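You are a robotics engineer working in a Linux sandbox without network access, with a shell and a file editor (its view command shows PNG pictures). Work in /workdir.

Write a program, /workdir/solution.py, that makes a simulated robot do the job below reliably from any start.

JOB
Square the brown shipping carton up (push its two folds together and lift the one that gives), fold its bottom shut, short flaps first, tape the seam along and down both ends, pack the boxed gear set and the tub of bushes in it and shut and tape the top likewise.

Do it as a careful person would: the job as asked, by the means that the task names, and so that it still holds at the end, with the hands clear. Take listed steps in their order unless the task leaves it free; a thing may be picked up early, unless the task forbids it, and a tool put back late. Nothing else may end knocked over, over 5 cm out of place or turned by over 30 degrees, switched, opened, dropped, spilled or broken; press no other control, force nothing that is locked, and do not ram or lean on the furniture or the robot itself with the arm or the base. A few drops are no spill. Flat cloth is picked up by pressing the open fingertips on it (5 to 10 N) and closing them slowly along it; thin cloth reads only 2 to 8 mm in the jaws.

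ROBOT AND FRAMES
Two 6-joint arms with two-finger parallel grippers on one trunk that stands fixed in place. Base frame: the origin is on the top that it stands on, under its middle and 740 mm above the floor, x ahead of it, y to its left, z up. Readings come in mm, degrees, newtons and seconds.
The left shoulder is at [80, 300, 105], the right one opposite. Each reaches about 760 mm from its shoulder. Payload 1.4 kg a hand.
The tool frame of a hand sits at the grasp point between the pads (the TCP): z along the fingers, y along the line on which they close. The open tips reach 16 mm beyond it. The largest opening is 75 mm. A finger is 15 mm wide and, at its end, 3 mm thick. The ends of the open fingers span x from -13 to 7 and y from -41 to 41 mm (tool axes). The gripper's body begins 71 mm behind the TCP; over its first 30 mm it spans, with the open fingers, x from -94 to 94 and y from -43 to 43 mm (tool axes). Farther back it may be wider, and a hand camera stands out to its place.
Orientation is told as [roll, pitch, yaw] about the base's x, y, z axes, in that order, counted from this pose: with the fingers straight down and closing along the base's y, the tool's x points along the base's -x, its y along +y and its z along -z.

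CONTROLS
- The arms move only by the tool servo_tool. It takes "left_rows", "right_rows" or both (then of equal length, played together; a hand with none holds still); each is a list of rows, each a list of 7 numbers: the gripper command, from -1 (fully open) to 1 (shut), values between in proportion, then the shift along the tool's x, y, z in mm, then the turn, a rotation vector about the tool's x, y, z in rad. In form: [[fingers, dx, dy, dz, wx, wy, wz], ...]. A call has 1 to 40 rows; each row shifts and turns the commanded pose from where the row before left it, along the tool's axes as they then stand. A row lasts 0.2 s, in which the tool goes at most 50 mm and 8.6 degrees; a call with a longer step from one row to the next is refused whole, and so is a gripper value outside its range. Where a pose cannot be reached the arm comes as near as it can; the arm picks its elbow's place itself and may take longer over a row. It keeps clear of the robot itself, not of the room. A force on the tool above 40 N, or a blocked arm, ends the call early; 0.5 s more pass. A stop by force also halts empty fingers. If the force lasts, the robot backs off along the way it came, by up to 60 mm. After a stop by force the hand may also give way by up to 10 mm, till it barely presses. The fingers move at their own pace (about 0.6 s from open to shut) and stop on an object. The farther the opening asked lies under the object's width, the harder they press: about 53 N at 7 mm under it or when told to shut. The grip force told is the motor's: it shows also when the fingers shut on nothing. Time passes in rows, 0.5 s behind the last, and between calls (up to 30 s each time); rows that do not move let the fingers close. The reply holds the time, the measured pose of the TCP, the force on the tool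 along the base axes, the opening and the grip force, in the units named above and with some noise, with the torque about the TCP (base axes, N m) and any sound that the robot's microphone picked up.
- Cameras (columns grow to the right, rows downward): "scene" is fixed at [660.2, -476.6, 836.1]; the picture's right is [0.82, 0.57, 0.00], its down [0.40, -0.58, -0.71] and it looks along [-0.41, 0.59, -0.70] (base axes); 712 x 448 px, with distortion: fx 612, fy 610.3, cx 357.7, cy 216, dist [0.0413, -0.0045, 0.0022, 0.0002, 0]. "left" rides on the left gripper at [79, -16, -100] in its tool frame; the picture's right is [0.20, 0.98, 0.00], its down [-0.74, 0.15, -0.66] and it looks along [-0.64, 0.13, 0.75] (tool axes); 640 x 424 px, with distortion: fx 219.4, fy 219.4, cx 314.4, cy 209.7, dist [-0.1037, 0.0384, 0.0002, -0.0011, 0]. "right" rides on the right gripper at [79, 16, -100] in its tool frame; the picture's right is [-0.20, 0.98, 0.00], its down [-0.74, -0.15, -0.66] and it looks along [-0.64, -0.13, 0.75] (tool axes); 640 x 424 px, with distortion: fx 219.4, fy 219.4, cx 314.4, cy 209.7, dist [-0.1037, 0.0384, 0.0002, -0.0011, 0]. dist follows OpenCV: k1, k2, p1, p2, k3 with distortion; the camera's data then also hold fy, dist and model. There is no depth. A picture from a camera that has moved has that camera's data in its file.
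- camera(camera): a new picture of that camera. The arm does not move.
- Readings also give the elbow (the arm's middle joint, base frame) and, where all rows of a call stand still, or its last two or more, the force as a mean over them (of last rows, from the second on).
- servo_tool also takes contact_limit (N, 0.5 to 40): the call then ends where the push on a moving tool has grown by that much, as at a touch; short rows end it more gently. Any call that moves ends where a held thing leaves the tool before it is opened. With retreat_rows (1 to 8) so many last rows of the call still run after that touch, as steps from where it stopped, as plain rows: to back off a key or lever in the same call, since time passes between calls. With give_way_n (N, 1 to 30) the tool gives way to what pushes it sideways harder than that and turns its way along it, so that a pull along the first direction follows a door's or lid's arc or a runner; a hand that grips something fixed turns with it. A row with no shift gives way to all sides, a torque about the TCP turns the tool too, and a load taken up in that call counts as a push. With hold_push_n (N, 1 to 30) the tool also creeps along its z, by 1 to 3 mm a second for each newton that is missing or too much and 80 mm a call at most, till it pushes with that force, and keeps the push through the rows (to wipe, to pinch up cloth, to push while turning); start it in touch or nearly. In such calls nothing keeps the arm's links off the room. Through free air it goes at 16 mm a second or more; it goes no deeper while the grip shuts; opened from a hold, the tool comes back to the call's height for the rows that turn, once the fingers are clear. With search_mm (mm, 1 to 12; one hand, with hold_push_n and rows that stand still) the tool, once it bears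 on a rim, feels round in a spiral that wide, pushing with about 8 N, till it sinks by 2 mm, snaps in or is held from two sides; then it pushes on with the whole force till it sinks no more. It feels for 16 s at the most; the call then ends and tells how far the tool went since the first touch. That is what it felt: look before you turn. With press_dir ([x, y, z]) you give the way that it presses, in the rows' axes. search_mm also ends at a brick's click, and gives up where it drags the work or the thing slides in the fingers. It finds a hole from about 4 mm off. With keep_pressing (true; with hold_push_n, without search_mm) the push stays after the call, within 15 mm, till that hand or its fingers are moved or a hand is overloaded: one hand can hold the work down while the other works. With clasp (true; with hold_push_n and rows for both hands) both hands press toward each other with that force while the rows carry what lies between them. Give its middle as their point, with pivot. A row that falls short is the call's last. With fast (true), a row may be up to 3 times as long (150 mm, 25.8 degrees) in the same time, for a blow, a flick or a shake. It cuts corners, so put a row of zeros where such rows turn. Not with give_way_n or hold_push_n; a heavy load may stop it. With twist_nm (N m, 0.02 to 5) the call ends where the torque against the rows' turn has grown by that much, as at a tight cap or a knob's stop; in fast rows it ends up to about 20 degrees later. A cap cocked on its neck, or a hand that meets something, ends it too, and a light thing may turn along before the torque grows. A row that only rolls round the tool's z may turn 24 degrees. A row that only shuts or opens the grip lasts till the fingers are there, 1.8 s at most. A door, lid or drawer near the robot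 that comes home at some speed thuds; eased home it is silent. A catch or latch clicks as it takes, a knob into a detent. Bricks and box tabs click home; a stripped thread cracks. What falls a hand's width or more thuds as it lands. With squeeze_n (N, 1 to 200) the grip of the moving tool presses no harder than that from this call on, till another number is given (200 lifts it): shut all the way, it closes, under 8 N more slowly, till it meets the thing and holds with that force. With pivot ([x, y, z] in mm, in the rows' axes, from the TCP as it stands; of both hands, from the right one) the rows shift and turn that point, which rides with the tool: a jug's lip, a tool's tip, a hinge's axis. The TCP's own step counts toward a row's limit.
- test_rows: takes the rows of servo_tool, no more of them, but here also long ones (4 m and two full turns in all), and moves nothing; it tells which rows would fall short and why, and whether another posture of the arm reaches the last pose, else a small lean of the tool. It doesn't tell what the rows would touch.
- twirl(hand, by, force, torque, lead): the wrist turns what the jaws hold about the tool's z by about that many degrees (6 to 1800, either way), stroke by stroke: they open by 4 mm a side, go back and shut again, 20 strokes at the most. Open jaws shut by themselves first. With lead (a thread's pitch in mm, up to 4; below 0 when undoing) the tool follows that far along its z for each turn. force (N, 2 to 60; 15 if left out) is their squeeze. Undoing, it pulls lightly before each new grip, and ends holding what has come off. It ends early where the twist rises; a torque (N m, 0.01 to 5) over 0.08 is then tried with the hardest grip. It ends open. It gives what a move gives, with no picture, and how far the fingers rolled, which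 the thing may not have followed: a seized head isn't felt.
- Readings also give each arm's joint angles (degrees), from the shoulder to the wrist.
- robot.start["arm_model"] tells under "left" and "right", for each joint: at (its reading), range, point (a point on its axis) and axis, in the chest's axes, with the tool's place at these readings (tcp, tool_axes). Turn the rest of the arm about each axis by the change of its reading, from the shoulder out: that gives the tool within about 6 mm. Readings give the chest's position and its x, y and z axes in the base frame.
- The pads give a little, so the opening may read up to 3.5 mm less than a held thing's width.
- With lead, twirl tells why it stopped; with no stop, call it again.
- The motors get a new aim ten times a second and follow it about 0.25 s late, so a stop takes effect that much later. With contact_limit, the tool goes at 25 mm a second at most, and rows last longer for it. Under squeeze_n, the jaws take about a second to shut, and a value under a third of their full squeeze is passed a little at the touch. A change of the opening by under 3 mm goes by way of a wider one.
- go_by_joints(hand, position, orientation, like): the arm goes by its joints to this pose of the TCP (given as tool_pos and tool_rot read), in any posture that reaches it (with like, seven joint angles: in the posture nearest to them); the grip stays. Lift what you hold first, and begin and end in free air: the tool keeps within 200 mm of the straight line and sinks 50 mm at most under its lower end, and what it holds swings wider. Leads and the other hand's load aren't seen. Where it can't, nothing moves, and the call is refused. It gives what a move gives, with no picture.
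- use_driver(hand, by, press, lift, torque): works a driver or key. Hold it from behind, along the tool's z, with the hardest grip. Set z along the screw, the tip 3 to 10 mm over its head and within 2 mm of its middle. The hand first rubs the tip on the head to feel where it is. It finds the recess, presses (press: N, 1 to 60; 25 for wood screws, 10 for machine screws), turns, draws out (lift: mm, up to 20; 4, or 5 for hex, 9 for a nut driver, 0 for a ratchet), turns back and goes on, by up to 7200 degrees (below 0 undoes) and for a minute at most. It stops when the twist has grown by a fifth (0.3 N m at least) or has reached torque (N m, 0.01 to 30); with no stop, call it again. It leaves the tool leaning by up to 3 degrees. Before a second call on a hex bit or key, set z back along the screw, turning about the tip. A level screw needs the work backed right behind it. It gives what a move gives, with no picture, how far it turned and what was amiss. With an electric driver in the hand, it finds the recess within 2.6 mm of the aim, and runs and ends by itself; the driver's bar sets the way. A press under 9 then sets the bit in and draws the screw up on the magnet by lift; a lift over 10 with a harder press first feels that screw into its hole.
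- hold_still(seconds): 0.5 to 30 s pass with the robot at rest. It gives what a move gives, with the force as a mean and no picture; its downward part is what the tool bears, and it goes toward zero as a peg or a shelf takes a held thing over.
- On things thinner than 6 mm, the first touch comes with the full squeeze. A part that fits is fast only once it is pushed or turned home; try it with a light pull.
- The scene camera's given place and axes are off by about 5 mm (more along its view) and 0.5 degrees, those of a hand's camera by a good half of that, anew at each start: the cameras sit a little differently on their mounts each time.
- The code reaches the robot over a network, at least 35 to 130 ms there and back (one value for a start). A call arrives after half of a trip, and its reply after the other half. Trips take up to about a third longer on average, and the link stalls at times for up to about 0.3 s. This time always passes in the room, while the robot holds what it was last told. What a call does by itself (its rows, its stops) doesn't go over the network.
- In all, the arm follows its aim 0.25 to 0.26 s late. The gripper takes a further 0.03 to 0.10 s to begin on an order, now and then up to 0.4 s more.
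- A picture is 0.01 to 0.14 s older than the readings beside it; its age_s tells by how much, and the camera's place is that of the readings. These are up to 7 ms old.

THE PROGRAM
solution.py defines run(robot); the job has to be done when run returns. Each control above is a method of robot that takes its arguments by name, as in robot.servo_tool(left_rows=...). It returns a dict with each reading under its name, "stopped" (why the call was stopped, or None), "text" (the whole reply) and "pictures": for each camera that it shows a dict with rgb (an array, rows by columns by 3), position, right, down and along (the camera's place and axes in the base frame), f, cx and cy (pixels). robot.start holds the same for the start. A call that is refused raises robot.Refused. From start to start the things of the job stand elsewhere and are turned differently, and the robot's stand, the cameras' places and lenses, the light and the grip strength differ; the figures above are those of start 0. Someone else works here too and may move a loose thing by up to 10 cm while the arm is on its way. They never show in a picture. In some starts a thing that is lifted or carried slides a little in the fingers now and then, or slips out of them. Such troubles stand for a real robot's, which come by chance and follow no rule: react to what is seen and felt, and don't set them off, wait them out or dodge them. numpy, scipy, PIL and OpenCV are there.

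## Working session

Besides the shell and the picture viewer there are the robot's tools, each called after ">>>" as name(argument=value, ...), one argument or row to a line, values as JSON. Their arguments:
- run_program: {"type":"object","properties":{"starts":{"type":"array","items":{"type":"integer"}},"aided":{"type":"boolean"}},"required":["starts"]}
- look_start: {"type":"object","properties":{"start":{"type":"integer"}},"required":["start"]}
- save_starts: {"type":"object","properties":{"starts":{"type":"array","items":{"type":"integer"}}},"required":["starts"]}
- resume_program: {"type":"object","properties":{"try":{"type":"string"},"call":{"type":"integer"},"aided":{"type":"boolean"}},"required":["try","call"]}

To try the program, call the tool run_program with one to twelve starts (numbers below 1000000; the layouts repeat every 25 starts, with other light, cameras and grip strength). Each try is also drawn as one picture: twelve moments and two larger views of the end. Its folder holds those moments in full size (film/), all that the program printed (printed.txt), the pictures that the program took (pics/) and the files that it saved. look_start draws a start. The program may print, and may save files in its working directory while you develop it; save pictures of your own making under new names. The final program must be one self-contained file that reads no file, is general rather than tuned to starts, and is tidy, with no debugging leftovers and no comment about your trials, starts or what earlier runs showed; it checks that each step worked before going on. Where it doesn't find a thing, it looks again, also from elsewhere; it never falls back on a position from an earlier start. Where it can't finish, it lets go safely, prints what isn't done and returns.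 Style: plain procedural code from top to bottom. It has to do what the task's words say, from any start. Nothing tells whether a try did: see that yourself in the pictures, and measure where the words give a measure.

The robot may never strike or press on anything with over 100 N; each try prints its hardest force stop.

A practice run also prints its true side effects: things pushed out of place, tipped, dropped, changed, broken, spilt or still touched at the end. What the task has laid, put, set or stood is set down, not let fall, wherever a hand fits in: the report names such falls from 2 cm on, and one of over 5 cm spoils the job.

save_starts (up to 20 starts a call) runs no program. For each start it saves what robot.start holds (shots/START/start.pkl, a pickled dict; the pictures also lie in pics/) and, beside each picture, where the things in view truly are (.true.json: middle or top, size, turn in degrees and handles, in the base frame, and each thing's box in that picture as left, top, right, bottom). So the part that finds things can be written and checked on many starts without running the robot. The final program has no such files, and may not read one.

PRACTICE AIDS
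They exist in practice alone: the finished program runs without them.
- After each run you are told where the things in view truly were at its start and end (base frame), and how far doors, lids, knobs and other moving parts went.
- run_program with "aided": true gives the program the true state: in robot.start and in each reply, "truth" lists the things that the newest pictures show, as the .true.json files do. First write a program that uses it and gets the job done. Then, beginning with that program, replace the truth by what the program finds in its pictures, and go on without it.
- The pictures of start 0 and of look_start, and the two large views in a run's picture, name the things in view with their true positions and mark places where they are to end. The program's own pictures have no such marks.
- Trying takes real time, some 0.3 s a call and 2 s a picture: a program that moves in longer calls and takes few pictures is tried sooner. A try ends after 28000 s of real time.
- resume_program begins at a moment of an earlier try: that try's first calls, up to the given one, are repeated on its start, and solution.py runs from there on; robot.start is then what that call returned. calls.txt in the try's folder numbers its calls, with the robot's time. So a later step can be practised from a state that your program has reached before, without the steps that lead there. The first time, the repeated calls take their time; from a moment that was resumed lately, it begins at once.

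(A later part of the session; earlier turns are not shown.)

```bash
cd /workdir && wc -l src/* && cat src/a_base.py src/c_move.py
```

```text
   166 src/a_base.py
    78 src/b_see.py
   207 src/c_move.py
   174 src/d_plan.py
    74 src/e_things.py
   287 src/f_look.py
   311 src/g_find.py
   206 src/h_work.py
   133 src/i_turn.py
   139 src/j_fold.py
   228 src/k_tape.py
   280 src/m_pack.py
   204 src/p_job.py
   141 src/x_dev.py
    54 src/z_early.txt
  2682 total
from functools import partial

import cv2
import numpy as np
from scipy.ndimage import gaussian_filter
from scipy.spatial.transform import Rotation

HANDS = ("left", "right")
SIDE = {"left": 1.0, "right": -1.0}
OTHER = {"left": "right", "right": "left"}
EX, EY, EZ = np.eye(3)
DOWN = np.diag([-1.0, 1.0, -1.0])

S = {}  # the robot, its last readings and all that is known of the room


class Trouble(Exception):
    """A step could not be done."""


class NoWay(Trouble):
    """A pose cannot be reached; nothing has moved."""


# ---------------------------------------------------------------- frames

def unit(v):
    v = np.asarray(v, float)
    return v / np.linalg.norm(v, axis=-1, keepdims=True)


def wrap(deg):
    return (deg + 180.0) % 360.0 - 180.0


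def sin(deg):
    return np.sin(np.radians(deg))


def cos(deg):
    return np.cos(np.radians(deg))


def atan2(y, x):
    return np.degrees(np.arctan2(y, x))


def rx(deg):
    c, s = cos(deg), sin(deg)
    return np.array([[1, 0, 0], [0, c, -s], [0, s, c]])


def ry(deg):
    c, s = cos(deg), sin(deg)
    return np.array([[c, 0, s], [0, 1, 0], [-s, 0, c]])


def rz(deg):
    c, s = cos(deg), sin(deg)
    return np.array([[c, -s, 0], [s, c, 0], [0, 0, 1]])


def turn(vector):
    """Rotation matrix of a rotation vector in radians."""
    return cv2.Rodrigues(np.asarray(vector, float))[0]


def turn_vector(R):
    return Rotation.from_matrix(R).as_rotvec()


def frame(p=(0, 0, 0), R=None):
    T = np.eye(4)
    T[:3, 3] = p
    if R is not None:
        T[:3, :3] = R
    return T


def inv(T):
    return frame(-T[:3, :3].T @ T[:3, 3], T[:3, :3].T)


def at(T, points):
    """Points given in the frame T, told in its parent frame."""
    return np.asarray(points, float) @ T[:3, :3].T + T[:3, 3]


def between(A, B, t):
    R = A[:3, :3] @ turn(t * turn_vector(A[:3, :3].T @ B[:3, :3]))
    return frame(A[:3, 3] + t * (B[:3, 3] - A[:3, 3]), R)


def apart(A, B):
    """Distance (mm) and angle (degrees) between two poses."""
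    c = (np.trace(A[:3, :3].T @ B[:3, :3]) - 1) / 2
    return np.linalg.norm(A[:3, 3] - B[:3, 3]), np.degrees(np.arccos(np.clip(c, -1, 1)))


def pointing(z, x):
    """Tool axes with the fingers along z and the camera's side toward x."""
    z = unit(z)
    y = unit(np.cross(z, x))
    return np.column_stack([np.cross(y, z), y, z])


# ---------------------------------------------------------------- kinematics

UPPER, FORE, FORE_BEND, WRIST = 264.0, 252.2, 13.76, 74.0
TCP, TIP = np.array([44.0, 0.0, 166.3]), np.array([0.0, 0.0, 15.0])
Q_MIN = np.array([-148.0, -88.0, 2.0, -88.0, -88.0, -118.0])
Q_MAX = np.array([148.0, 118.0, 175.0, 88.0, 88.0, 118.0])


def foot(hand):
    return np.array([60.0, 300.0 * SIDE[hand], 105.0])


def chain(hand, q):
    """Tool pose, and a point and the axis of each joint."""
    R1 = rz(q[0])
    shoulder = foot(hand) + 20.0 * R1[:, 0]
    elbow = shoulder + UPPER * (R1 @ ry(q[1]))[:, 2]
    fore = elbow + FORE * (R1 @ ry(q[1] + q[2] - FORE_BEND))[:, 2]
    R4 = R1 @ ry(q[1] + q[2] + q[3])
    wrist = fore + WRIST * R4[:, 2]
    R = R4 @ rx(-q[4]) @ rz(q[5])
    points = np.array([foot(hand), shoulder, elbow, fore, wrist, wrist])
    axes = np.array([EZ, R1[:, 1], R1[:, 1], R1[:, 1], -R4[:, 0], R[:, 2]])
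    return frame(wrist + R @ TCP, R), points, axes


def fk(hand, q):
    return chain(hand, q)[0]


def ik(hand, T):
    """Joint angles for a tool pose, and how many degrees the tightest joint has to spare."""
    R = T[:3, :3]
    w = T[:3, 3] - R @ TCP - foot(hand)
    q1 = atan2(w[1], w[0])
    L = rz(-q1) @ R
    q5 = np.degrees(np.arcsin(np.clip(L[1, 2], -1, 1)))
    pitch = (atan2(L[0, 2], L[2, 2]) + 40.0) % 360.0 - 40.0
    M = rx(q5) @ ry(-pitch) @ L
    r = np.hypot(w[0], w[1]) - 20.0 - WRIST * sin(pitch)
    z = w[2] - WRIST * cos(pitch)
    c = (r * r + z * z - UPPER ** 2 - FORE ** 2) / (2 * UPPER * FORE)
    bend = np.degrees(np.arccos(np.clip(c, -1, 1)))
    q2 = atan2(r, z) - atan2(FORE * sin(bend), UPPER + FORE * cos(bend))
    q3 = bend + FORE_BEND
    q = np.array([q1, q2, q3, pitch - q2 - q3, q5, atan2(M[1, 0], M[0, 0])])
    spare = min((q - Q_MIN).min(), (Q_MAX - q).min(), bend - 10.0 - 100.0 * max(c - 1, 0))
    return q, spare


def joints(hand):
    a = S["now"][hand + "_joint angles"]
    s = SIDE[hand]
    return np.array([-s * a[0], a[1], a[3], a[4], s * (a[5] - 90.0), -s * a[6]])


def read_pose(hand):
    R = Rotation.from_euler("xyz", S["now"][hand + "_tool_rot"], degrees=True).as_matrix()
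    return frame(S["now"][hand + "_tool_pos"], R @ DOWN)


# ---------------------------------------------------------------- where the arms truly are

STIFFNESS = np.radians([80.0, 80.0, 80.0, 10.0, 10.0, 10.0])  # N m a degree
DRAG = np.array([0.33, 0.22, 0.27, 0.85, 0.9, 0.8])  # degrees by which a moving joint without load trails
MID_POSTURE = np.array([0.0, 0.0, 100.0, 70.0, 0.0, 0.0])


def nudge(x):
    """A small change of pose from three shifts (mm) and three turns (degrees)."""
    return frame(x[:3], turn(np.radians(x[3:6])))


def joint_torques(hand, q, force, point=(0, 0, 0), torque=(0, 0, 0)):
    """Torques in the joints from a force (base axes) at a point of the tool."""
    T, p, a = chain(hand, q)
    return ((np.cross(at(T, point) - p, force) / 1000.0 + torque) * a).sum(1)


def weight_torques(hand, q):
    T, p, a = chain(hand, q)
    middles = np.array([p[0], (p[1] + p[2]) / 2, (p[2] + p[3]) / 2, (p[3] + p[4]) / 2 + 40 * a[4], p[4],
                        at(T, [-40, 0, -95])])
    weights = np.triu(np.tile([0.0, 11.8, 9.8, 4.4, 3.4, 6.9], (6, 1)))
    lever = weights @ middles - weights.sum(1)[:, None] * p
    return (lever[:, 0] * a[:, 1] - lever[:, 1] * a[:, 0]) / 1000.0


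def error_terms(hand, q, trailing=np.zeros(6)):
    """What the joints' errors grow with: nothing, load, play, the last move's way, and the angle."""
    g = weight_torques(hand, q)
    return np.array([np.ones(6), g, np.tanh(g / 0.03), np.tanh(3 * trailing),
                     sin(q - MID_POSTURE), cos(q - MID_POSTURE) - 1])


def stand(hand, errors):
    return frame(foot(hand)) @ nudge(errors[6]) @ frame(-foot(hand))


def true_fk(hand, q, terms=None, errors=None):
    errors = S["errors"][hand] if errors is None else errors
    terms = error_terms(hand, q) if terms is None else terms
    return stand(hand, errors) @ fk(hand, q + (terms * errors[:6]).sum(0))


def true_ik(hand, T):
    errors = S["errors"][hand]
    q, spare = ik(hand, inv(stand(hand, errors)) @ T)
    q = q - (error_terms(hand, q) * errors[:6]).sum(0)
    return q, min(spare + 6.0, (q - Q_MIN).min(), (Q_MAX - q).min())


def tool(hand):
    q = joints(hand)
    return true_fk(hand, q, error_terms(hand, q, S["told"][hand] - q))


def aim(hand):
    return true_fk(hand, S["aim"][hand])


def opening(hand):
    return S["now"][hand + "_opening"]


# ---------------------------------------------------------------- moving

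def take_over(hand):
    """Go on from the pose that is read, which the robot holds after a stop."""
    S["cmd"][hand] = read_pose(hand)
    S["told"][hand] = joints(hand)
    S["aim"][hand] = joints(hand)
    S["trim"][hand] = np.zeros(6)
    S["way"][hand] = np.zeros(6)
    S["push"][hand] = np.zeros(6)


def drag(hand, q):
    return DRAG + 0.145 * np.abs(weight_torques(hand, q) + lead(hand, q, S["push"][hand]) * STIFFNESS)


def lead(hand, q, push):
    """Degrees by which the command must lead q to bear the load and to give the push."""
    weight, middle = S["load"][hand]
    torques = joint_torques(hand, q, weight * EZ, middle) + joint_torques(hand, q, push[:3], S["tip"][hand], push[3:])
    return torques / STIFFNESS - 0.03 * weight_torques(hand, q)


def send(told, **options):
    """Command lists of joint angles for one hand or both."""
    count = max(len(qs) for qs in told.values())
    last = {h: S["told"][h] for h in told}
    pose = {h: S["cmd"][h] for h in told}
    steps = []
    for k in range(count):
        goal = {h: np.clip(qs[min(k, len(qs) - 1)], Q_MIN + 2.5, Q_MAX - 2.5) for h, qs in told.items()}
        for parts in range(1, 60):
            qs = [{h: last[h] + (goal[h] - last[h]) * (i + 1) / parts for h in told} for i in range(parts)]
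            poses = [{h: fk(h, q[h]) for h in told} for q in qs]
            far, angle = np.max([apart(a[h], b[h]) for a, b in zip([pose] + poses, poses) for h in told], axis=0)
            if far < 48 and angle < 8.3:
                break
        steps += zip(qs, poses)
        last, pose = goal, poses[-1]
    for k in range(0, len(steps), 40):
        rows = {h + "_rows": [] for h in told}
        for q, T in steps[k:k + 40]:
            for h in told:
                D = inv(S["cmd"][h]) @ T[h]
                rows[h + "_rows"].append([1 - S["jaws"][h] / 37.5, *D[:3, 3].tolist(), *turn_vector(D[:3, :3]).tolist()])
                S["cmd"][h], S["told"][h] = T[h], q[h]
        S["now"] = S["robot"].servo_tool(**rows, **options)
        S["heard"] += "".join(line for line in S["now"]["text"].split("\n") if line.startswith("heard"))
        if S["now"]["stopped"] or "out of reach" in S["now"]["text"]:
            for h in told:
                take_over(h)
            raise Trouble("the robot stopped short (%s)" % (S["now"]["stopped"] or "out of reach"))


def follow(paths, pushes=None, **options):
    """Take the hands through lists of joint angles, leading them for friction, load and push."""
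    told = {}
    for h, path in paths.items():
        wanted = np.asarray((pushes or {}).get(h, S["push"][h]), float)
        wanted = np.pad(wanted, [(0, 0)] * (wanted.ndim - 1) + [(0, 6 - wanted.shape[-1])])
        if wanted.ndim == 1:
            wanted = np.linspace(S["push"][h], wanted, len(path) + 1)[1:]
        told[h] = []
        for q, push in zip(path, wanted):
            S["way"][h] = np.clip(S["way"][h] + (q - S["aim"][h]) / 0.3, -1, 1)
            S["aim"][h], S["push"][h] = q, push
            told[h].append(q + drag(h, q) * S["way"][h] + S["trim"][h] + lead(h, q, push))
    send(told, **options)


def through(paths, pushes=None, **options):
    """Take the hands through lists of tool poses."""
    solved = {h: [true_ik(h, T) for T in path] for h, path in paths.items()}
    if min(spare for path in solved.values() for _, spare in path) < -4:
        raise NoWay("a pose is out of reach")
    follow({h: [q for q, _ in path] for h, path in solved.items()}, pushes, **options)


def straight(goals, step=25.0, pushes=None, least=1, **options):
    """Move the tools in straight lines, by so many mm a row."""
    start = {h: aim(h) for h in goals}
    far, angle = np.max([apart(start[h], T) for h, T in goals.items()], axis=0)
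    n = int(max(least, np.ceil(far / step), np.ceil(angle / min(7.0, step / 2))))
    through({h: [between(start[h], T, (i + 1) / n) for i in range(n)] for h, T in goals.items()}, pushes, **options)


def settle(*hands, within=1.5, tries=3):
    """Trim the commands till free hands rest where they are aimed."""
    for _ in range(tries):
        off = [h for h in hands if apart(fk(h, joints(h)) @ frame(S["tip"][h]), fk(h, S["aim"][h]) @ frame(S["tip"][h]))[0] > within]
        if not off:
            return
        for h in off:
            miss = S["aim"][h] - joints(h)
            way = np.where(np.abs(miss) > 0.12, np.sign(miss), S["way"][h])
            S["trim"][h] += np.clip(miss, -3, 3) * np.where(way * S["way"][h] > 0.9, 0.9, 0.3)
            S["way"][h] = way
        follow({h: [S["aim"][h]] for h in off})


def jaws(widths, **options):
    """Open or shut the fingers to these widths."""
    S["jaws"].update(widths)
    send({h: [S["told"][h]] * 2 for h in widths}, **options)


def wait(seconds):
    S["now"] = S["robot"].hold_still(seconds=seconds)


def felt_torques(hand):
    """Torques in the joints from what the hand pushes on, beyond its load and the friction."""
    q = joints(hand)
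    return (S["told"][hand] - q - lead(hand, q, np.zeros(6)) - drag(hand, q) * S["way"][hand]) * STIFFNESS


def felt_push(hand):
    """The force with which the hand's working point pushes."""
    q = joints(hand)
    J = np.column_stack([joint_torques(hand, q, e, S["tip"][hand]) for e in np.eye(3)])
    doubt = drag(hand, q) * STIFFNESS
    A = J / doubt[:, None]
    return np.linalg.solve(A.T @ A + 0.01 * np.eye(3), A.T @ (felt_torques(hand) / doubt))


def begin(robot):
    S.update(robot=robot, now=robot.start, taped=[], fetched=[], heard="")
    for name in ("cmd", "told", "aim", "trim", "way", "push", "jaws", "load", "tip", "errors", "held", "things", "tint", "eyes", "holds"):
        S[name] = {}
    for h in HANDS:
        take_over(h)
        S["jaws"][h], S["load"][h], S["tip"][h] = 75.0, (0.0, np.zeros(3)), np.zeros(3)
        S["errors"][h], S["held"][h], S["holds"][h] = np.zeros((8, 6)), np.zeros((0, 4)), None
    S["errors"]["scene"] = np.zeros(6)


def anchor(hand):
    """Make the robot's commanded pose a known one."""
    T = S["cmd"][hand]
    angles = Rotation.from_matrix(T[:3, :3] @ DOWN).as_euler("xyz", degrees=True)
    S["now"] = S["robot"].go_by_joints(hand=hand, position=T[:3, 3].tolist(), orientation=angles.tolist())
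```

```bash
cd /workdir && cat src/h_work.py src/i_turn.py
```

```text
# ---------------------------------------------------------------- squaring the carton

HOME = np.array([0.0, -5.0, 95.0, 65.0, 0.0, 0.0])
NO_PUSH = np.zeros(3)


def tip(hand):
    return at(tool(hand), S["tip"][hand])


def shifted(T, by):
    return frame(by) @ T


def use_fingertips(widths):
    for h in widths:
        S["tip"][h] = TIP
    if any(abs(S["jaws"][h] - w) > 0.5 for h, w in widths.items()):
        jaws(widths, squeeze_n=200)


def low_fold(box):
    """The frame on the table at the fold that stays down."""
    corner = at(box["T"], [-(LONG + WIDE * cos(box["angle"])) / 2, -WIDE / 2 * sin(box["angle"]), 0])
    return spot(corner[0], corner[1], yaw_of(box["T"]))


def drag_flat(goal, hands):
    """Press the carton flat and slide it to a place under the spread fingertips of one hand, or more exactly under both."""
    middle, angle = low_fold(S["box"]) @ frame((LONG + WIDE) / 2 * EX), max(S["box"]["angle"], FLAT)
    if hands == 2:
        side = np.sign(goal[1, 0])
        presses = {h: tip_at([105 * side * SIDE[h], 0, 10], lean(90 + 90 * side * SIDE[h], 18, -90 * SIDE[h])) for h in HANDS}
    else:
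        options = [(h, spot(x, 0, yaw) @ tip_at([0, 0, 11], lean(0, 8, 180))) for h in HANDS for x in (0, -40) for yaw in range(0, 360, 30)]
        hand, press = max(options, key=lambda o: min(grip_ease(o[0], T @ o[1]) + 0.05 * ik(o[0], T @ o[1])[1] for T in (middle, goal)))
        make_room(hand, middle @ press)
        make_room(hand, goal @ press)
        presses = {hand: press}

    def over(T, up=0.0, a=FLAT):
        raised = WIDE * np.array([cos(a) - 1, 0, sin(a) - sin(FLAT)])
        return {h: T @ shifted(press, up * EZ + raised * (0.5 if press[0, 3] < -80 else 1)) for h, press in presses.items()}

    use_fingertips({h: 75.0 if hands == 1 else 0.0 for h in presses})
    for h, T in over(middle, 30, angle).items():
        travel(h, T, margin=16)
    settle(*presses)
    straight(over(middle), 6)
    down = {h: -(7.5 - 1.5 * hands) * EZ for h in presses}
    straight(over(middle), pushes=down, least=3)
    through({h: [T @ press for T in glide(middle, goal, 8)] for h, press in presses.items()},
            {h: down[h] + 1.8 * unit((over(goal)[h] - over(middle)[h])[:3, 3]) for h in presses})
    for _ in range(2):
        misses = {h: (at(T, TIP) - tip(h)) * [1, 1, 0] for h, T in over(goal).items()}
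        say('drag', misses)  #D
        if max(np.linalg.norm(miss) for miss in misses.values()) > 3:
            straight({h: shifted(aim(h), miss) for h, miss in misses.items()}, 4)
    straight(over(goal), pushes=down, least=2)
    straight(over(goal, 3), pushes={h: NO_PUSH for h in presses}, least=2)
    straight(over(goal, 40, angle), 12)
    note_carton(lying(low_fold(flat_at(goal)), angle))


def lifting(fold, point, tilt, skew=0.0):
    """The pose of the hand at the fold that gives."""
    s = np.sign(fold[1, 0])
    return tip_at(point, lean(yaw_of(fold) + 180 - s * skew, tilt, -90 * s))


def stopping(fold, point, tilt):
    """The pose of the hand at the fold that stays down."""
    return tip_at(point, lean(yaw_of(fold), tilt, 90 * np.sign(fold[1, 0])))


def plant(stop, fold):
    """Press the fingertips on the table behind the low fold; gives their place."""
    straight({stop: stopping(fold, at(fold, [-9, 0, 3]), 30)}, 6)
    straight({stop: stopping(fold, at(fold, [-7, 0, 0]), 30)}, 3, {stop: 2 * fold[:3, 0] - 6 * EZ}, least=3)
    return at(fold, [-7, 0, tip(stop)[2] + 1])


def part_walls(fold, rest, lifter):
    """Push the folds of the flat carton together and lift the one that gives; False if the walls stay together."""
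    stop, along = OTHER[lifter], fold[:3, 0]
    travel(lifter, lifting(fold, at(fold, [382, 0, 35]), 15, -24))
    straight({lifter: lifting(fold, at(fold, [378, 0, 3]), 15, -24)}, 6)
    straight({lifter: lifting(fold, at(fold, [375, 0, 1]), 15, -24)}, 3, {lifter: -along - 2 * EZ}, least=2)
    straight({lifter: lifting(fold, at(fold, [349, 0, 1]), 15, -4)}, 4)
    straight({lifter: aim(lifter), stop: stopping(fold, rest, 30)}, 4, {lifter: -6 * along, stop: 6 * along - 7 * EZ}, least=3)
    corner = tip(stop) * [1, 1, 0] + 2 * EZ
    span = np.linalg.norm((tip(lifter) - corner)[:2])
    along = unit((tip(lifter) - corner) * [1, 1, 0])

    def squeeze(rise, force, bevel, tilt, step):
        slope = along * cos(rise) + EZ * sin(rise)
        straight({lifter: lifting(fold, corner + (span - 3) * slope, bevel - rise), stop: stopping(fold, rest, tilt)}, step,
                 {lifter: -force * slope, stop: max(6, 0.7 * force) * along - 7 * EZ}, least=3)
        return span - np.linalg.norm(tip(lifter) - tip(stop))

    squeeze(8, 6, 15, 30, 10)
    squeeze(14, 7, 8, 34, 10)
    # The walls part when the fingertips bear right on the creases, so they are rolled over the folds.
    for force, bevel, tilt in ((12, 3, 42), (16, 3, 46), (19, 3, 48), (20, 3, 41), (21, 3, 32), (23, 3, 24), (24, 3, 48), (25, 3, 40),
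                               (25, 9, 30), (27, 18, 46), (28, 12, 38), (28, 6, 24), (28, 0, 42), (29, 3, 50), (29, 3, 30)):
        closer = squeeze(14, force, bevel, tilt, 4)
        say('squeeze', force, bevel, tilt, round(closer, 1), *[(np.round(S["now"][h + "_ft_force"]), felt_push(h).round()) for h in (lifter, stop)])  #D
        if closer > 12:
            break
    slipped = closer > 2.6 * force
    squeeze(14, 9, bevel, tilt, 4)
    if closer > 12 and not slipped:
        return True
    if not slipped:
        squeeze(0, 6, 15, 30, 8)
    straight({lifter: shifted(aim(lifter), 30 * along + 5 * EZ), stop: shifted(aim(stop), 20 * EZ - 12 * along)},
             8, {h: NO_PUSH for h in HANDS})
    return False


def square_up():
    """Push the folds together and lift the one that gives, till the walls stand."""
    fold, start = low_fold(S["box"]), S["box"]["angle"]
    along = fold[:3, 0]
    lifter = "left" if along[1] > 0 else "right"
    stop = OTHER[lifter]
    # The hands work a little beyond the walls' middle, where the lifting one is clear of its own shoulder.
    inward = frame(SIDE[lifter] * np.clip(215 - at(fold, [LONG + WIDE, 0, 0])[0], 0, 28) * EY)
    fold = fold @ inv(inward)

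    def raising(angle, off=0.0):
        point = at(fold, [LONG + WIDE * cos(angle) + 9 + off, 0, CARD + WIDE * sin(angle) - 12])
        return max((lifting(fold, point, tilt) for tilt in range(-5, 10)), key=lambda T: min(true_ik(lifter, T)[1], 0))

    def push(angle):
        return -np.interp(angle, [10, 45], [12, 5]) * unit((LONG + WIDE * cos(angle)) * along + WIDE * sin(angle) * EZ)

    use_fingertips({lifter: 0, stop: 0})
    travel(stop, stopping(fold, at(fold, [-20, 0, 35]), 30), margin=16)
    rest = plant(stop, fold)
    if start > 10:
        travel(lifter, raising(start, 25), margin=16)
    elif part_walls(fold, rest, lifter):
        start = 40
    else:
        return
    fold = spot(*(tip(stop) + 4 * along)[:2], yaw_of(fold))
    note_carton(lying(fold @ inward, 61))
    angles = np.linspace(start, 106, int((106 - start) / 3) + 1)
    straight({lifter: raising(start), stop: stopping(fold, rest, 44)}, 5, {lifter: push(start), stop: 5 * along - 6 * EZ}, least=4)
    through({lifter: [raising(a) for a in angles]}, {lifter: [push(a) for a in angles]})
    # Both hands slide the carton away from the shoulder that its walls will lean toward.
    slide = max(-SIDE[lifter] * fold[1, 3] - 95, 0) * along
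    straight({stop: stopping(fold, rest + 9 * EZ - 3 * along, 50)}, 4, {stop: 4 * along}, least=3)
    fold = shifted(fold, slide)
    straight({lifter: raising(106), stop: shifted(aim(stop), slide)}, 6, {stop: 4.5 * along, lifter: 0.7 * push(106)})
    show(stop); show(lifter); tell()  #D
    wait(8)
    through({lifter: [raising(a) for a in range(106, 48, -6)], stop: [aim(stop)] * 7}, {h: NO_PUSH for h in HANDS})
    straight({lifter: shifted(aim(lifter), 30 * along + 15 * EZ), stop: shifted(aim(stop), -15 * along)}, 10)
    tell()  #D
    box, share = fit_carton(take("scene", *HANDS), lying(fold @ inward, 61), 60)
    judge(box, share)  #D
    if share > 0.5:
        fold = low_fold(box) @ inv(inward)
    note_carton(lying(fold @ inward, 61))
    overbend(fold, inward, lifter)


def overbend(fold, inward, hand):
    """Lean the walls well past upright and hold them there, since the creases spring back."""
    along, stop = fold[:3, 0], OTHER[hand]
    use_fingertips({hand: 36})

    def straddling(angle, off=0.0):
        top = 2 * CARD + WIDE * sin(angle)
        wall = (CARD + (top - 19 - CARD) * cos(angle)) / sin(angle)
        point = at(fold, [LONG + wall - 15.3 + 0.7 * off, 0, top - 9.5 + 0.7 * off])
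        return tip_at(point, lean(yaw_of(fold) + 180, 32, -90 * SIDE[hand]))

    def push(angle, spring):
        steep = np.interp(angle, [60, 100, 135], [38, 70, 88])
        return max(4.0, spring / sin(angle - steep)) * -(along * cos(steep) + EZ * sin(steep))

    def rising(angles):
        through({hand: [straddling(a) for a in angles]}, {hand: [push(a, (a - 55) / 16) for a in angles]})

    straight({stop: stopping(fold, plant(stop, fold), 48)}, 8, {stop: 3 * along - 6 * EZ})
    straight({hand: straddling(61, 30)}, 15)
    straight({hand: straddling(61)}, 6)
    rising(np.linspace(61, 103, 14))
    show(hand); tell()  #D
    straight({stop: shifted(aim(stop), 12 * EZ - 15 * along)}, 8, {stop: NO_PUSH})
    note_carton(lying(fold @ inward, 103))
    travel(stop, HOME, margin=12)
    tell()  #D
    rising(np.linspace(103, 138, 12)[1:])
    wait(16)
    show(hand); tell()  #D
    back = np.linspace(138, 82, 15)[1:]
    through({hand: [straddling(a) for a in back]}, {hand: [push(max(a, 110), (a - 82) / 12) for a in back]})
    show(hand); tell()  #D
    straight({hand: straddling(82, 30)}, 6, {hand: NO_PUSH})
    note_carton(lying(fold @ inward, 85))


# ---------------------------------------------------------------- moving the carton between both hands

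CLASP = 7.0  # newtons


def facing_walls(box, pair):
    """Which of two opposite walls is on each hand's side."""
    return {h: max(pair, key=lambda k: SIDE[h] * wall_frames(box)[k][1, 3]) for h in HANDS}


def clasp(way, above=0.0, driver=None, angles=None):
    """Take the carton by its short walls through a list of poses, and of angles between its walls.

    Each hand presses a little toward a fold, which keeps the walls square. With driver, the
    right hand has its fingers spread, starts with these axes and turns with the carton.
    """
    box = S["box"]
    aside = np.clip(0.4 * (91.0 - box["angle"]), -4, 6) if angles is None else 21 * np.sign(90 - box["angle"])
    angles = [box["angle"]] * len(way) if angles is None else angles
    boxes = [box] + [carton(T, angle, box["flaps"]) for T, angle in zip(way, angles)]
    picks = np.linspace(0, len(way), 4).round().astype(int)
    shapes = [carton_blocks(boxes[i]) for i in picks]
    widths = {"left": 0.0, "right": 0.0 if driver is None else 52.0}
    paths, inward, spots = {}, {}, {}
    for h, k in facing_walls(box, (0, 1)).items():
        local = above * wall_frames(box)[k][2, :3] * [1, 0, 1] + [aside, -CARD, 0]
        points = spots[h] = [at(wall_frames(b)[k], local) for b in boxes]
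        inward[h] = [wall_frames(b)[k][:3, 1] for b in boxes]
        if widths[h]:
            axes = [(b["T"] @ inv(box["T"]))[:3, :3] @ driver for b in boxes]
        else:
            s = SIDE[h]
            choices = leans(-s * np.array([90, 75, 105, 65, 50, 120]), (58, 50, 42), s * np.array([-80, -60, -35, 0, 135, -135, 90]))
            best = easiest(h, choices, lambda c: [touching(points[i], lean(*c), inward[h][i]) for i in picks], shapes, enough=26, least=7)
            axes = [lean(*best)] * len(boxes)
        paths[h] = [touching(p, R, n) for p, R, n in zip(points, axes, inward[h])]
    pushes = {h: CLASP * unit(np.subtract(spots[OTHER[h]], spots[h])) for h in HANDS}
    use_fingertips(widths)
    for h in HANDS:
        travel(h, shifted(paths[h][0], -18 * inward[h][0]), margin=14)
    settle(*HANDS, within=3.0)
    straight({h: shifted(paths[h][0], 2 * inward[h][0]) for h in HANDS}, 5)
    straight({h: paths[h][0] for h in HANDS}, 5, {h: pushes[h][0] for h in HANDS}, least=3)
    slack = sum((tool(h) @ frame(TIP) - aim(h) @ frame(TIP))[:3, 3] @ inward[h][0] for h in HANDS)
    say('slack', round(slack, 1)); onwalls()  #D
    paths = {h: [shifted(T, slack / 2 * n) for T, n in zip(paths[h], inward[h])] for h in HANDS}
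    through({h: paths[h][1:] for h in HANDS}, {h: pushes[h][1:] for h in HANDS})
    onwalls(); tell()  #D
    through({h: [shifted(paths[h][-1], -d * inward[h][-1]) for d in (0, 0, 4, 10, 20)] for h in HANDS},
            {h: [f * pushes[h][-1] for f in (0.5, 0.1, 0, 0, 0)] for h in HANDS})
    note_carton(boxes[-1])


def glide(A, B, step=12.0):
    """Poses from A to B, starting and ending gently."""
    far, angle = apart(A, B)
    n = int(max(far / step, angle / (step / 2.5))) + 2
    return [between(A, B, t) for t in np.cumsum(np.r_[0.5, np.ones(n - 2), 0.5]) / (n - 1)]


def brought_to(place):
    """The carton's pose at a place, turned the shorter way."""
    T = S["box"]["T"]
    return frame([*place[:2, 3], T[2, 3]], rz(wrap(2 * (yaw_of(place) - yaw_of(T))) / 2) @ T[:3, :3])


def tug(place):
    """Drag the carton toward a place by one of its flaps, where the two hands cannot get at its walls."""
    box = S["box"]
    pinches = [flap_frame(box, k) @ frame([x, -CARD / 2, FLAP - 10], ry(slant) @ pointing(-EZ, way * EX))
               for k in np.flatnonzero(box["flaps"] < 65) for x in (0, -45, 45) for slant in (0, -25, 25, -50, 50) for way in (1, -1)]
    for share in (1.0, 0.5):
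        goal = moved(box, between(box["T"], brought_to(place), share))
        ends = [(D, carton_blocks(b)) for D, b in ((np.eye(4), box), (goal["T"] @ inv(box["T"]), goal))]
        options = [(min(ease(h, D @ T @ frame(back * EZ), shapes, 50.0).min() for D, shapes in ends for back in (0, -45)), h, T)
                   for h in HANDS for T in pinches if ik(h, T)[1] > 5]
        score, hand, T = max(options, key=lambda option: option[0], default=(0, None, None))
        if score > 4:
            break
    else:
        raise NoWay("the carton is out of reach")
    say('tug', hand, round(score), share, T[:3, 3])  #D
    use_fingertips({hand: 50.0})
    travel(OTHER[hand], HOME + [15 * SIDE[OTHER[hand]], -10, 10, 0, 0, 0], margin=14)
    travel(hand, T @ frame(-45 * EZ), margin=14)
    settle(hand, within=3.0)
    straight({hand: T}, 8)
    jaws({hand: 0.0})
    through({hand: [P @ inv(box["T"]) @ T for P in glide(box["T"], goal["T"], 8)]})
    jaws({hand: 50.0})
    straight({hand: aim(hand) @ frame(-45 * EZ)}, 10)
    note_carton(goal)


def carry(place):
    """Move the carton to a place; one that lies on its side is slid."""
    T, goal = S["box"]["T"], brought_to(place)
    try:
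        if abs(T[2, 2]) < 0.5:
            clasp(glide(T, goal), -15.0)
        else:
            clasp([shifted(T, 5 * EZ)] + glide(shifted(T, 6 * EZ), shifted(goal, 6 * EZ)) + [shifted(goal, -EZ)], 20.0)
    except NoWay:
        tug(place)


def true_up(place):
    """Shear the standing carton past square till its creases have set, and leave it at the place."""
    T, start = S["box"]["T"], S["box"]["angle"]
    end = 90 + 0.65 * (90 - start)
    angles = np.r_[np.linspace(start, end, 24), [end] * 5 * SETTING, np.linspace(end, 90, 8)]
    try:
        clasp([between(T, brought_to(place), t) for t in np.clip((np.arange(len(angles)) - 5) / 20, 0, 1)], angles=angles)
    except NoWay:
        tug(place)


def quarter_turn(sign, place):
    """Lift the carton, turn it a quarter round the line between the hands and set it down at the place."""
    box = S["box"]
    T = box["T"]
    skew = wrap(2 * (yaw_of(T) - 90)) / 2

    def raised(t, gap):
        R = rz((1 - t) * skew) @ ry(90 * sign * t) @ rz(-skew) @ T[:3, :3]
        low = min(B[2, 3] - np.abs(B[2, :3]) @ half for B, half in carton_blocks(moved(box, frame(R=R))))
        return frame([*(T + t * (place - T))[:2, 3], gap - low], R)

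    way = [raised(0, g) for g in (4, 10)] + [raised(t, 16) for t in np.linspace(0, 1, 21)] + [raised(1, g) for g in (10, 5, 0, -3)]
    clasp(way, driver=rz(skew) @ ry(6 - 45 * sign) @ lean(90, 57, 180))
    note_carton(moved(box, raised(1, 0)))
```

```bash
cd /workdir && cat src/d_plan.py src/e_things.py src/b_see.py
```

```text
# ---------------------------------------------------------------- keeping clear

POLE = drum(np.eye(4), 26, 0, 900, 4) + drum(np.eye(4), 45, 0, 90, 4) + [block(np.eye(4), [-70, -70, 600], [70, 70, 1200])]
HAND_BALLS = 2 * len(FINGER_BALLS) + len(PALM_BALLS)
FOREARM, UPPER_ARM, FIXED = -13, -9, -5  # where these parts begin among an arm's balls
RANDOM = np.random.default_rng(0)


def ball_gap(a, b):
    return (np.linalg.norm(a[:, None, :3] - b[None, :, :3], axis=2) - a[:, None, 3] - b[None, :, 3]).min()


def block_gaps(balls, blocks):
    """For each ball, its distance from the nearest of the boxes."""
    T, half = np.array([b[0] for b in blocks]), np.array([b[1] for b in blocks])
    d = np.abs((balls[None, :, :3] - T[:, None, :3, 3]) @ T[:, :3, :3]) - half[:, None]
    return (np.linalg.norm(np.maximum(d, 0), axis=2) + np.minimum(d.max(2), 0)).min(0) - balls[:, 3]


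def body(hand, q, width=None):
    """Balls where an arm truly is, and those of what it holds."""
    errors = S["errors"][hand]
    q, base = q + errors[0], stand(hand, errors)
    balls = arm_balls(hand, q, max(S["jaws"][hand], opening(hand)) if width is None else width)
    balls[:, :3] = at(base, balls[:, :3])
    held = S["held"][hand].copy()
    if len(held):
        held[:, :3] = at(base @ fk(hand, q), held[:, :3])
    return balls, held


def own_gap(balls):
    """How far a hand keeps from its own arm."""
    return min(ball_gap(balls[:HAND_BALLS + 2], balls[UPPER_ARM:]), ball_gap(balls[HAND_BALLS - 2:HAND_BALLS], balls[FOREARM:UPPER_ARM]))


def room(hand, ignore=(), other=None, width=None):
    """A function that tells how many mm an arm at given joint angles keeps from everything."""
    blocks = POLE + [b for name, thing in S["things"].items() if name not in ignore for b in thing]
    mate = np.vstack(body(OTHER[hand], S["aim"][OTHER[hand]] if other is None else other))
    skip = 8 if "table" in ignore else 0

    def gap(q):
        balls, held = body(hand, q, width)
        moving = np.vstack([balls[:FIXED], held])
        low = balls[skip:FIXED] if skip else moving
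        return min(block_gaps(moving, blocks).min(), (low[:, 2] - low[:, 3]).min(), own_gap(balls),
                   ball_gap(held, balls[FOREARM:]) if len(held) else 1e3,
                   1e3 if "arm" in ignore else ball_gap(moving, mate))

    return gap


def route(hand, start, goal, gap, margin):
    """Joint angles to pass on a free way from start to goal."""
    ends = [(q, gap(q)) for q in (start, goal)]

    def free(a, b):
        t, span = 0.0, np.abs(b - a) @ [8.0, 8.0, 8.0, 5.0, 4.0, 3.0] + 1e-6
        while t < 1:
            q = a + t * (b - a)
            need = min([margin] + [g - 3 + 0.5 * np.abs(q - end).max() for end, g in ends])
            spare = gap(q) - need
            if spare < 0 or np.abs(ik(hand, fk(hand, q))[0] - q).max() > 1:
                return False
            t += max(spare, 15.0) / span
        return True

    if free(start, goal):
        return [start, goal]
    low = np.array([min(start[0], goal[0]) - 35, -55, 50, -60, -65, -112])
    high = np.array([max(start[0], goal[0]) + 35, 45, 155, 84, 65, 112])
    trees = [[(start, -1)], [(goal, -1)]]
    for k in range(1500):
        tree, facing = trees[k % 2], trees[1 - k % 2]
        target = np.clip(RANDOM.uniform(low, high), Q_MIN + 4, Q_MAX - 4)
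        i = int(np.argmin([np.linalg.norm(q - target) for q, _ in tree]))
        new = tree[i][0] + (target - tree[i][0]) * min(1.0, RANDOM.uniform(10, 50) / np.linalg.norm(target - tree[i][0]))
        if not free(new, tree[i][0]):
            continue
        tree.append((new, i))
        j = int(np.argmin([np.linalg.norm(q - new) for q, _ in facing]))
        if free(new, facing[j][0]):
            halves = []
            for nodes, n in ((tree, len(tree) - 1), (facing, j)):
                halves.append([])
                while n >= 0:
                    halves[-1].append(nodes[n][0])
                    n = nodes[n][1]
            way = halves[k % 2][::-1] + halves[1 - k % 2]
            for _ in range(25):
                a, b = np.sort(RANDOM.uniform(0, len(way) - 1, 2))
                qa, qb = (way[int(t)] + t % 1 * (way[int(t) + 1] - way[int(t)]) for t in (a, b))
                if int(a) < int(b) and free(qa, qb):
                    way = way[:int(a) + 1] + [qa, qb] + way[int(b) + 1:]
            return way
    raise NoWay("the %s arm finds no free way" % hand)


def travel(hand, goal, ignore=(), margin=22.0, pace=1.0):
    """Take a hand through free air to a pose or to joint angles."""
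    if np.ndim(goal) == 2:
        goal, spare = true_ik(hand, goal)
        if spare < -3:
            raise NoWay("a pose is out of the %s arm's reach" % hand)
    if np.abs(joints(hand) - S["aim"][hand]).max() > 3.5:
        say('ANCHOR', hand, joints(hand) - S["aim"][hand])  #D
        anchor(hand)
    way = route(hand, S["aim"][hand], goal, room(hand, ignore), margin)
    fine = np.vstack([np.linspace(a, b, int(np.abs(b - a).max() / 3) + 2) for a, b in zip(way, way[1:])])
    poses = [fk(hand, q) for q in fine]
    costs = np.array([apart(a, b) for a, b in zip(poses, poses[1:])]) / [36.0, 7.0]
    rows = np.r_[0, np.cumsum(np.maximum(costs.max(1), np.abs(np.diff(fine, axis=0)).max(1) / 7.0) + 1e-9)] / pace
    steps = np.r_[0.45, np.ones(int(rows[-1])), 0.45, 0.15]
    marks = np.cumsum(steps) / steps.sum() * rows[-1]
    S["trim"][hand], S["push"][hand] = np.zeros(6), np.zeros(6)
    follow({hand: np.column_stack([np.interp(marks, rows, column) for column in fine.T])})


def lean(azimuth, tilt, roll):
    """Tool axes: the fingers tilt from straight down toward an azimuth; without roll the camera is on top."""
    return rz(azimuth) @ ry(-tilt) @ rz(180 + roll) @ DOWN


def tip_at(point, R):
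    return frame(point, R) @ frame(-TIP)


def ease(hand, T, shapes, width=0.0, mate=None):
    """How well a pose at work suits an arm: the least of its clearances, in mm."""
    q, spare = true_ik(hand, T)
    balls, _ = body(hand, q, width)
    others = POLE + [b for name, thing in S["things"].items() if name != "carton" for b in thing]
    gaps = [2.0 * spare - 8, block_gaps(balls[:FIXED], others).min(), (balls[8:FIXED, 2] - balls[8:FIXED, 3]).min() + 8,
            own_gap(balls) - 4]
    if shapes:
        gaps.append(block_gaps(balls[10:FIXED], shapes).min() + 8)
    if mate is not None:
        gaps.append(ball_gap(balls[:FIXED], mate) + 4)
    return np.array(gaps)


def touching(point, R, way):
    """The pose in which the fingertips, moving that way, just meet a face at the point."""
    corners = np.array([[x, y, 16.0] for x in (-12, 7) for y in (-3, 3)]) - TIP
    corners = corners @ R.T
    share = np.exp((corners @ way - (corners @ way).max()) / 1.5)
    return tip_at(point - share @ corners / share.sum(), R)


def easiest(hand, choices, path, shapes, width=0.0, mates=None, enough=20.0, least=-1e3):
    """The first choice whose path(choice) suits the arm well among the shapes at each pose, or else the best."""
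    best = (-np.inf, None)
    for choice in choices:
        poses = path(choice)
        score = min(2.0 * ik(hand, T)[1] for T in poses)
        for T, near, mate in zip(poses, shapes, mates or [None] * len(poses)):
            if score > best[0]:
                score = min(score, ease(hand, T, near, width, mate).min())
        if score > best[0]:
            best = (score, choice)
        if score > enough:
            break
    say('easiest', hand, round(best[0]), np.array(best[1]))  #D
    if best[0] < least:
        raise NoWay("the %s hand has no room" % hand)
    return best[1]


def leans(azimuths, tilts, rolls):
    """All blends of these angles, those that stand early in the lists first."""
    ranked = sorted(np.ndindex(len(azimuths), len(tilts), len(rolls)), key=sum)
    return [(azimuths[i], tilts[j], rolls[k]) for i, j, k in ranked]


# ---------------------------------------------------------------- the things of the job

LONG, WIDE, HIGH, CARD, FLAP = 210.0, 150.0, 96.0, 4.0, 75.0
FLAT = 2.0  # the angle between the walls of the flat carton
ON_SIDE = rx(90)
GOODS = {"gear set": (104.0, 54.0, 36.0), "tub": (55.0, 55.0, 38.0)}
ROLLER, ROLLER_RADIUS = np.array([141.0, -49.0, 29.0]), 12.0
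GUN_GRIP = frame([-58, -17, 20], pointing(-EZ, EX))
GUN_BALLS = np.array([[141, -49, 16, 14], [141, -49, 42, 14], [115, -25, 14, 16], [115, -25, 44, 16], [90, -15, 29, 30],
                      [58, 8, 29, 37], [33, 33, 29, 37], [8, 8, 29, 37], [33, -17, 29, 37], [-25, -17, 15, 25],
                      [-110, -17, 29, 20], [-140, -17, 29, 20]], float)


def carton(T, angle, flaps=None):
    """A carton's state. Its frame is at its middle, x along the seam and z toward flaps 0 to 3."""
    return {"T": T, "angle": float(angle), "flaps": np.zeros(8) if flaps is None else np.array(flaps, float)}


def wall_frames(box):
    """The middles of the walls' inner faces (short, short, long, long), each with y pointing inward."""
    T, a = box["T"], box["angle"]
    across = WIDE / 2 * np.array([cos(a), sin(a), 0])
    return [T @ frame(-LONG / 2 * EX, rz(a - 180)), T @ frame(LONG / 2 * EX, rz(a)),
            T @ frame(-across), T @ frame(across, rz(180))]


def flap_frame(box, k, angle=None):
    """A flap's frame on its crease: z toward its free edge, y toward its inner side."""
    upright = frame(R=np.eye(3) if k < 4 else ry(180))
    crease = HIGH / 2 - (CARD if k % 4 < 2 else 0)
    return wall_frames(box)[k % 4] @ upright @ frame(crease * EZ, rx(-(box["flaps"][k] if angle is None else angle)))


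def carton_blocks(box):
    """Four walls and eight flaps."""
    halves = [WIDE / 2, WIDE / 2, LONG / 2, LONG / 2]
    tops = [HIGH / 2 - CARD] * 2 + [HIGH / 2] * 2
    walls = [block(W, [-w, -CARD, -h], [w, 0, h]) for W, w, h in zip(wall_frames(box), halves, tops)]
    return walls + [block(flap_frame(box, k), [3 - halves[k % 4], -CARD, 0], [halves[k % 4] - 3, 0, FLAP])
                    for k in range(8)]


def lying(fold, angle):
    """The carton on its side; fold is a frame on the table at the fold that stays down."""
    return carton(fold @ frame([(LONG + WIDE * cos(angle)) / 2, 0, CARD + WIDE / 2 * sin(angle)], ON_SIDE), angle)


def moved(box, T):
    return carton(T, box["angle"], box["flaps"])


def spun(box):
    """The same carton, told in a frame that is turned half round its z."""
    return carton(box["T"] @ frame(R=rz(180)), box["angle"], box["flaps"][[1, 0, 3, 2, 5, 4, 7, 6]])


def upended(box):
    """The same carton, told in a frame that is turned half round its x."""
    return carton(box["T"] @ frame(R=rx(180)), 180 - box["angle"], box["flaps"][[4, 5, 7, 6, 0, 1, 3, 2]])


def yaw_of(T):
    return atan2(T[1, 0], T[0, 0])


def spot(x, y, yaw, z=0.0):
    return frame([x, y, z], rz(yaw))


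def note_carton(box):
    S["box"], S["things"]["carton"] = box, carton_blocks(box)
    return box

# ---------------------------------------------------------------- shapes

FINGER_BALLS = np.array([[0, 1.5, 12, 4], [-3, 3, 0, 7], [-2, 6, -15, 9], [-16, 5, -13, 8], [-2, 10, -32, 12],
                         [-24, 9, -30, 11], [-2, 13, -50, 14], [-26, 13, -50, 14], [-50, 13, -54, 13],
                         [-76, 13, -62, 13]])
PALM_BALLS = np.array([[-22, 22, -82, 24], [-22, -22, -82, 24], [-66, 22, -84, 26], [-66, -22, -84, 26],
                       [-44, 0, -112, 32], [-44, 0, -150, 31], [-44, 0, -180, 31], [-82, 0, -112, 21],
                       [10, -7, -115, 9], [35, -10, -115, 9], [58, -13, -112, 9], [82, -16, -108, 19]], float)


def hand_balls(hand, T, opening):
    """Balls (x, y, z, radius) that cover a hand, fingers first."""
    finger = FINGER_BALLS + [0, opening / 2, 0, 0]
    both = np.stack([finger, finger * [1, -1, 1, 1]], 1).reshape(-1, 4)
    balls = np.vstack([both, PALM_BALLS * [1, SIDE[hand], 1, 1]])
    return np.column_stack([at(T, balls[:, :3]), balls[:, 3]])


def arm_balls(hand, q, opening):
    """Balls that cover an arm, hand first."""
    T, p, a = chain(hand, q)
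    back = rz(q[0]) @ ry(q[1] + q[2]) @ (-60.0 * EX)
    balls = [[*(p[4] + 62 * a[4]), 36], [*(p[3] + 25 * a[4] + 0.3 * (p[4] - p[3])), 36], [*p[3], 42]]
    balls += [[*(p[3] + t * (p[2] + back - p[3])), 35] for t in (0.2, 0.4, 0.6, 0.8)]
    balls += [[*(p[2] + 0.2 * back), 50]]
    balls += [[*(p[2] + t * (p[1] - p[2])), 38] for t in (0.2, 0.4, 0.6, 0.8)]
    balls += [[*p[1], 45], [*(p[0] - 60 * EZ), 42], [*(p[0] + [0, 75, -70]), 48], [*(p[0] + [0, -75, -70]), 48]]
    return np.vstack([hand_balls(hand, T, opening), balls])


def block(T, low, high):
    """A box given by two corners in the frame T: its middle frame and half sizes."""
    low, high = np.asarray(low, float), np.asarray(high, float)
    return T @ frame((low + high) / 2), np.abs(high - low) / 2


def first_hit(origin, rays, blocks):
    """How far each ray goes till it meets one of the boxes, and which one."""
    best, which = np.full(len(rays), np.inf), np.full(len(rays), -1)
    for k, (T, half) in enumerate(blocks):
        o = T[:3, :3].T @ (origin - T[:3, 3])
        d = rays @ T[:3, :3] + 1e-12
        a, b = (-half - o) / d, (half - o) / d
        near, far = np.minimum(a, b).max(1), np.maximum(a, b).min(1)
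        hit = (near < far) & (near > 0) & (near < best)
        best[hit], which[hit] = near[hit], k
    return best, which


def first_ball(origin, rays, balls):
    """How far each ray goes till it meets one of the balls, which count a little larger with distance."""
    c = balls[:, :3] - origin
    along = rays @ c.T
    size = balls[:, 3] + np.minimum(12.0, 0.03 * np.linalg.norm(c, axis=1))
    hit = ((c * c).sum(1) - along ** 2 < size ** 2) & (along > 0)
    return np.where(hit, along - balls[:, 3], 1e4).min(1)


def drum(T, radius, low, high, count=8):
    """Boxes that together make an upright cylinder."""
    a = radius * (1 + cos(90 / count)) / 2
    b = a * np.tan(np.pi / 2 / count)
    return [block(T @ frame(R=rz(180 * k / count)), [-a, -b, low], [a, b, high]) for k in range(count)]


def lattice(xs, ys, zs):
    return np.stack(np.meshgrid(xs, ys, zs, indexing="ij"), -1).reshape(-1, 3).astype(float)


def ring(x, y, z, radius):
    angles = np.arange(0, 360, 22.5)
    return np.column_stack([x + radius * cos(angles), y + radius * sin(angles), np.full(len(angles), z)])


def border(a, b, z):
    """Points round a rectangle with these half sides."""
    return np.vstack([lattice(np.linspace(-a, a, 9), [-b, b], z), lattice([-a, a], np.linspace(-b, b, 7), z)])
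```

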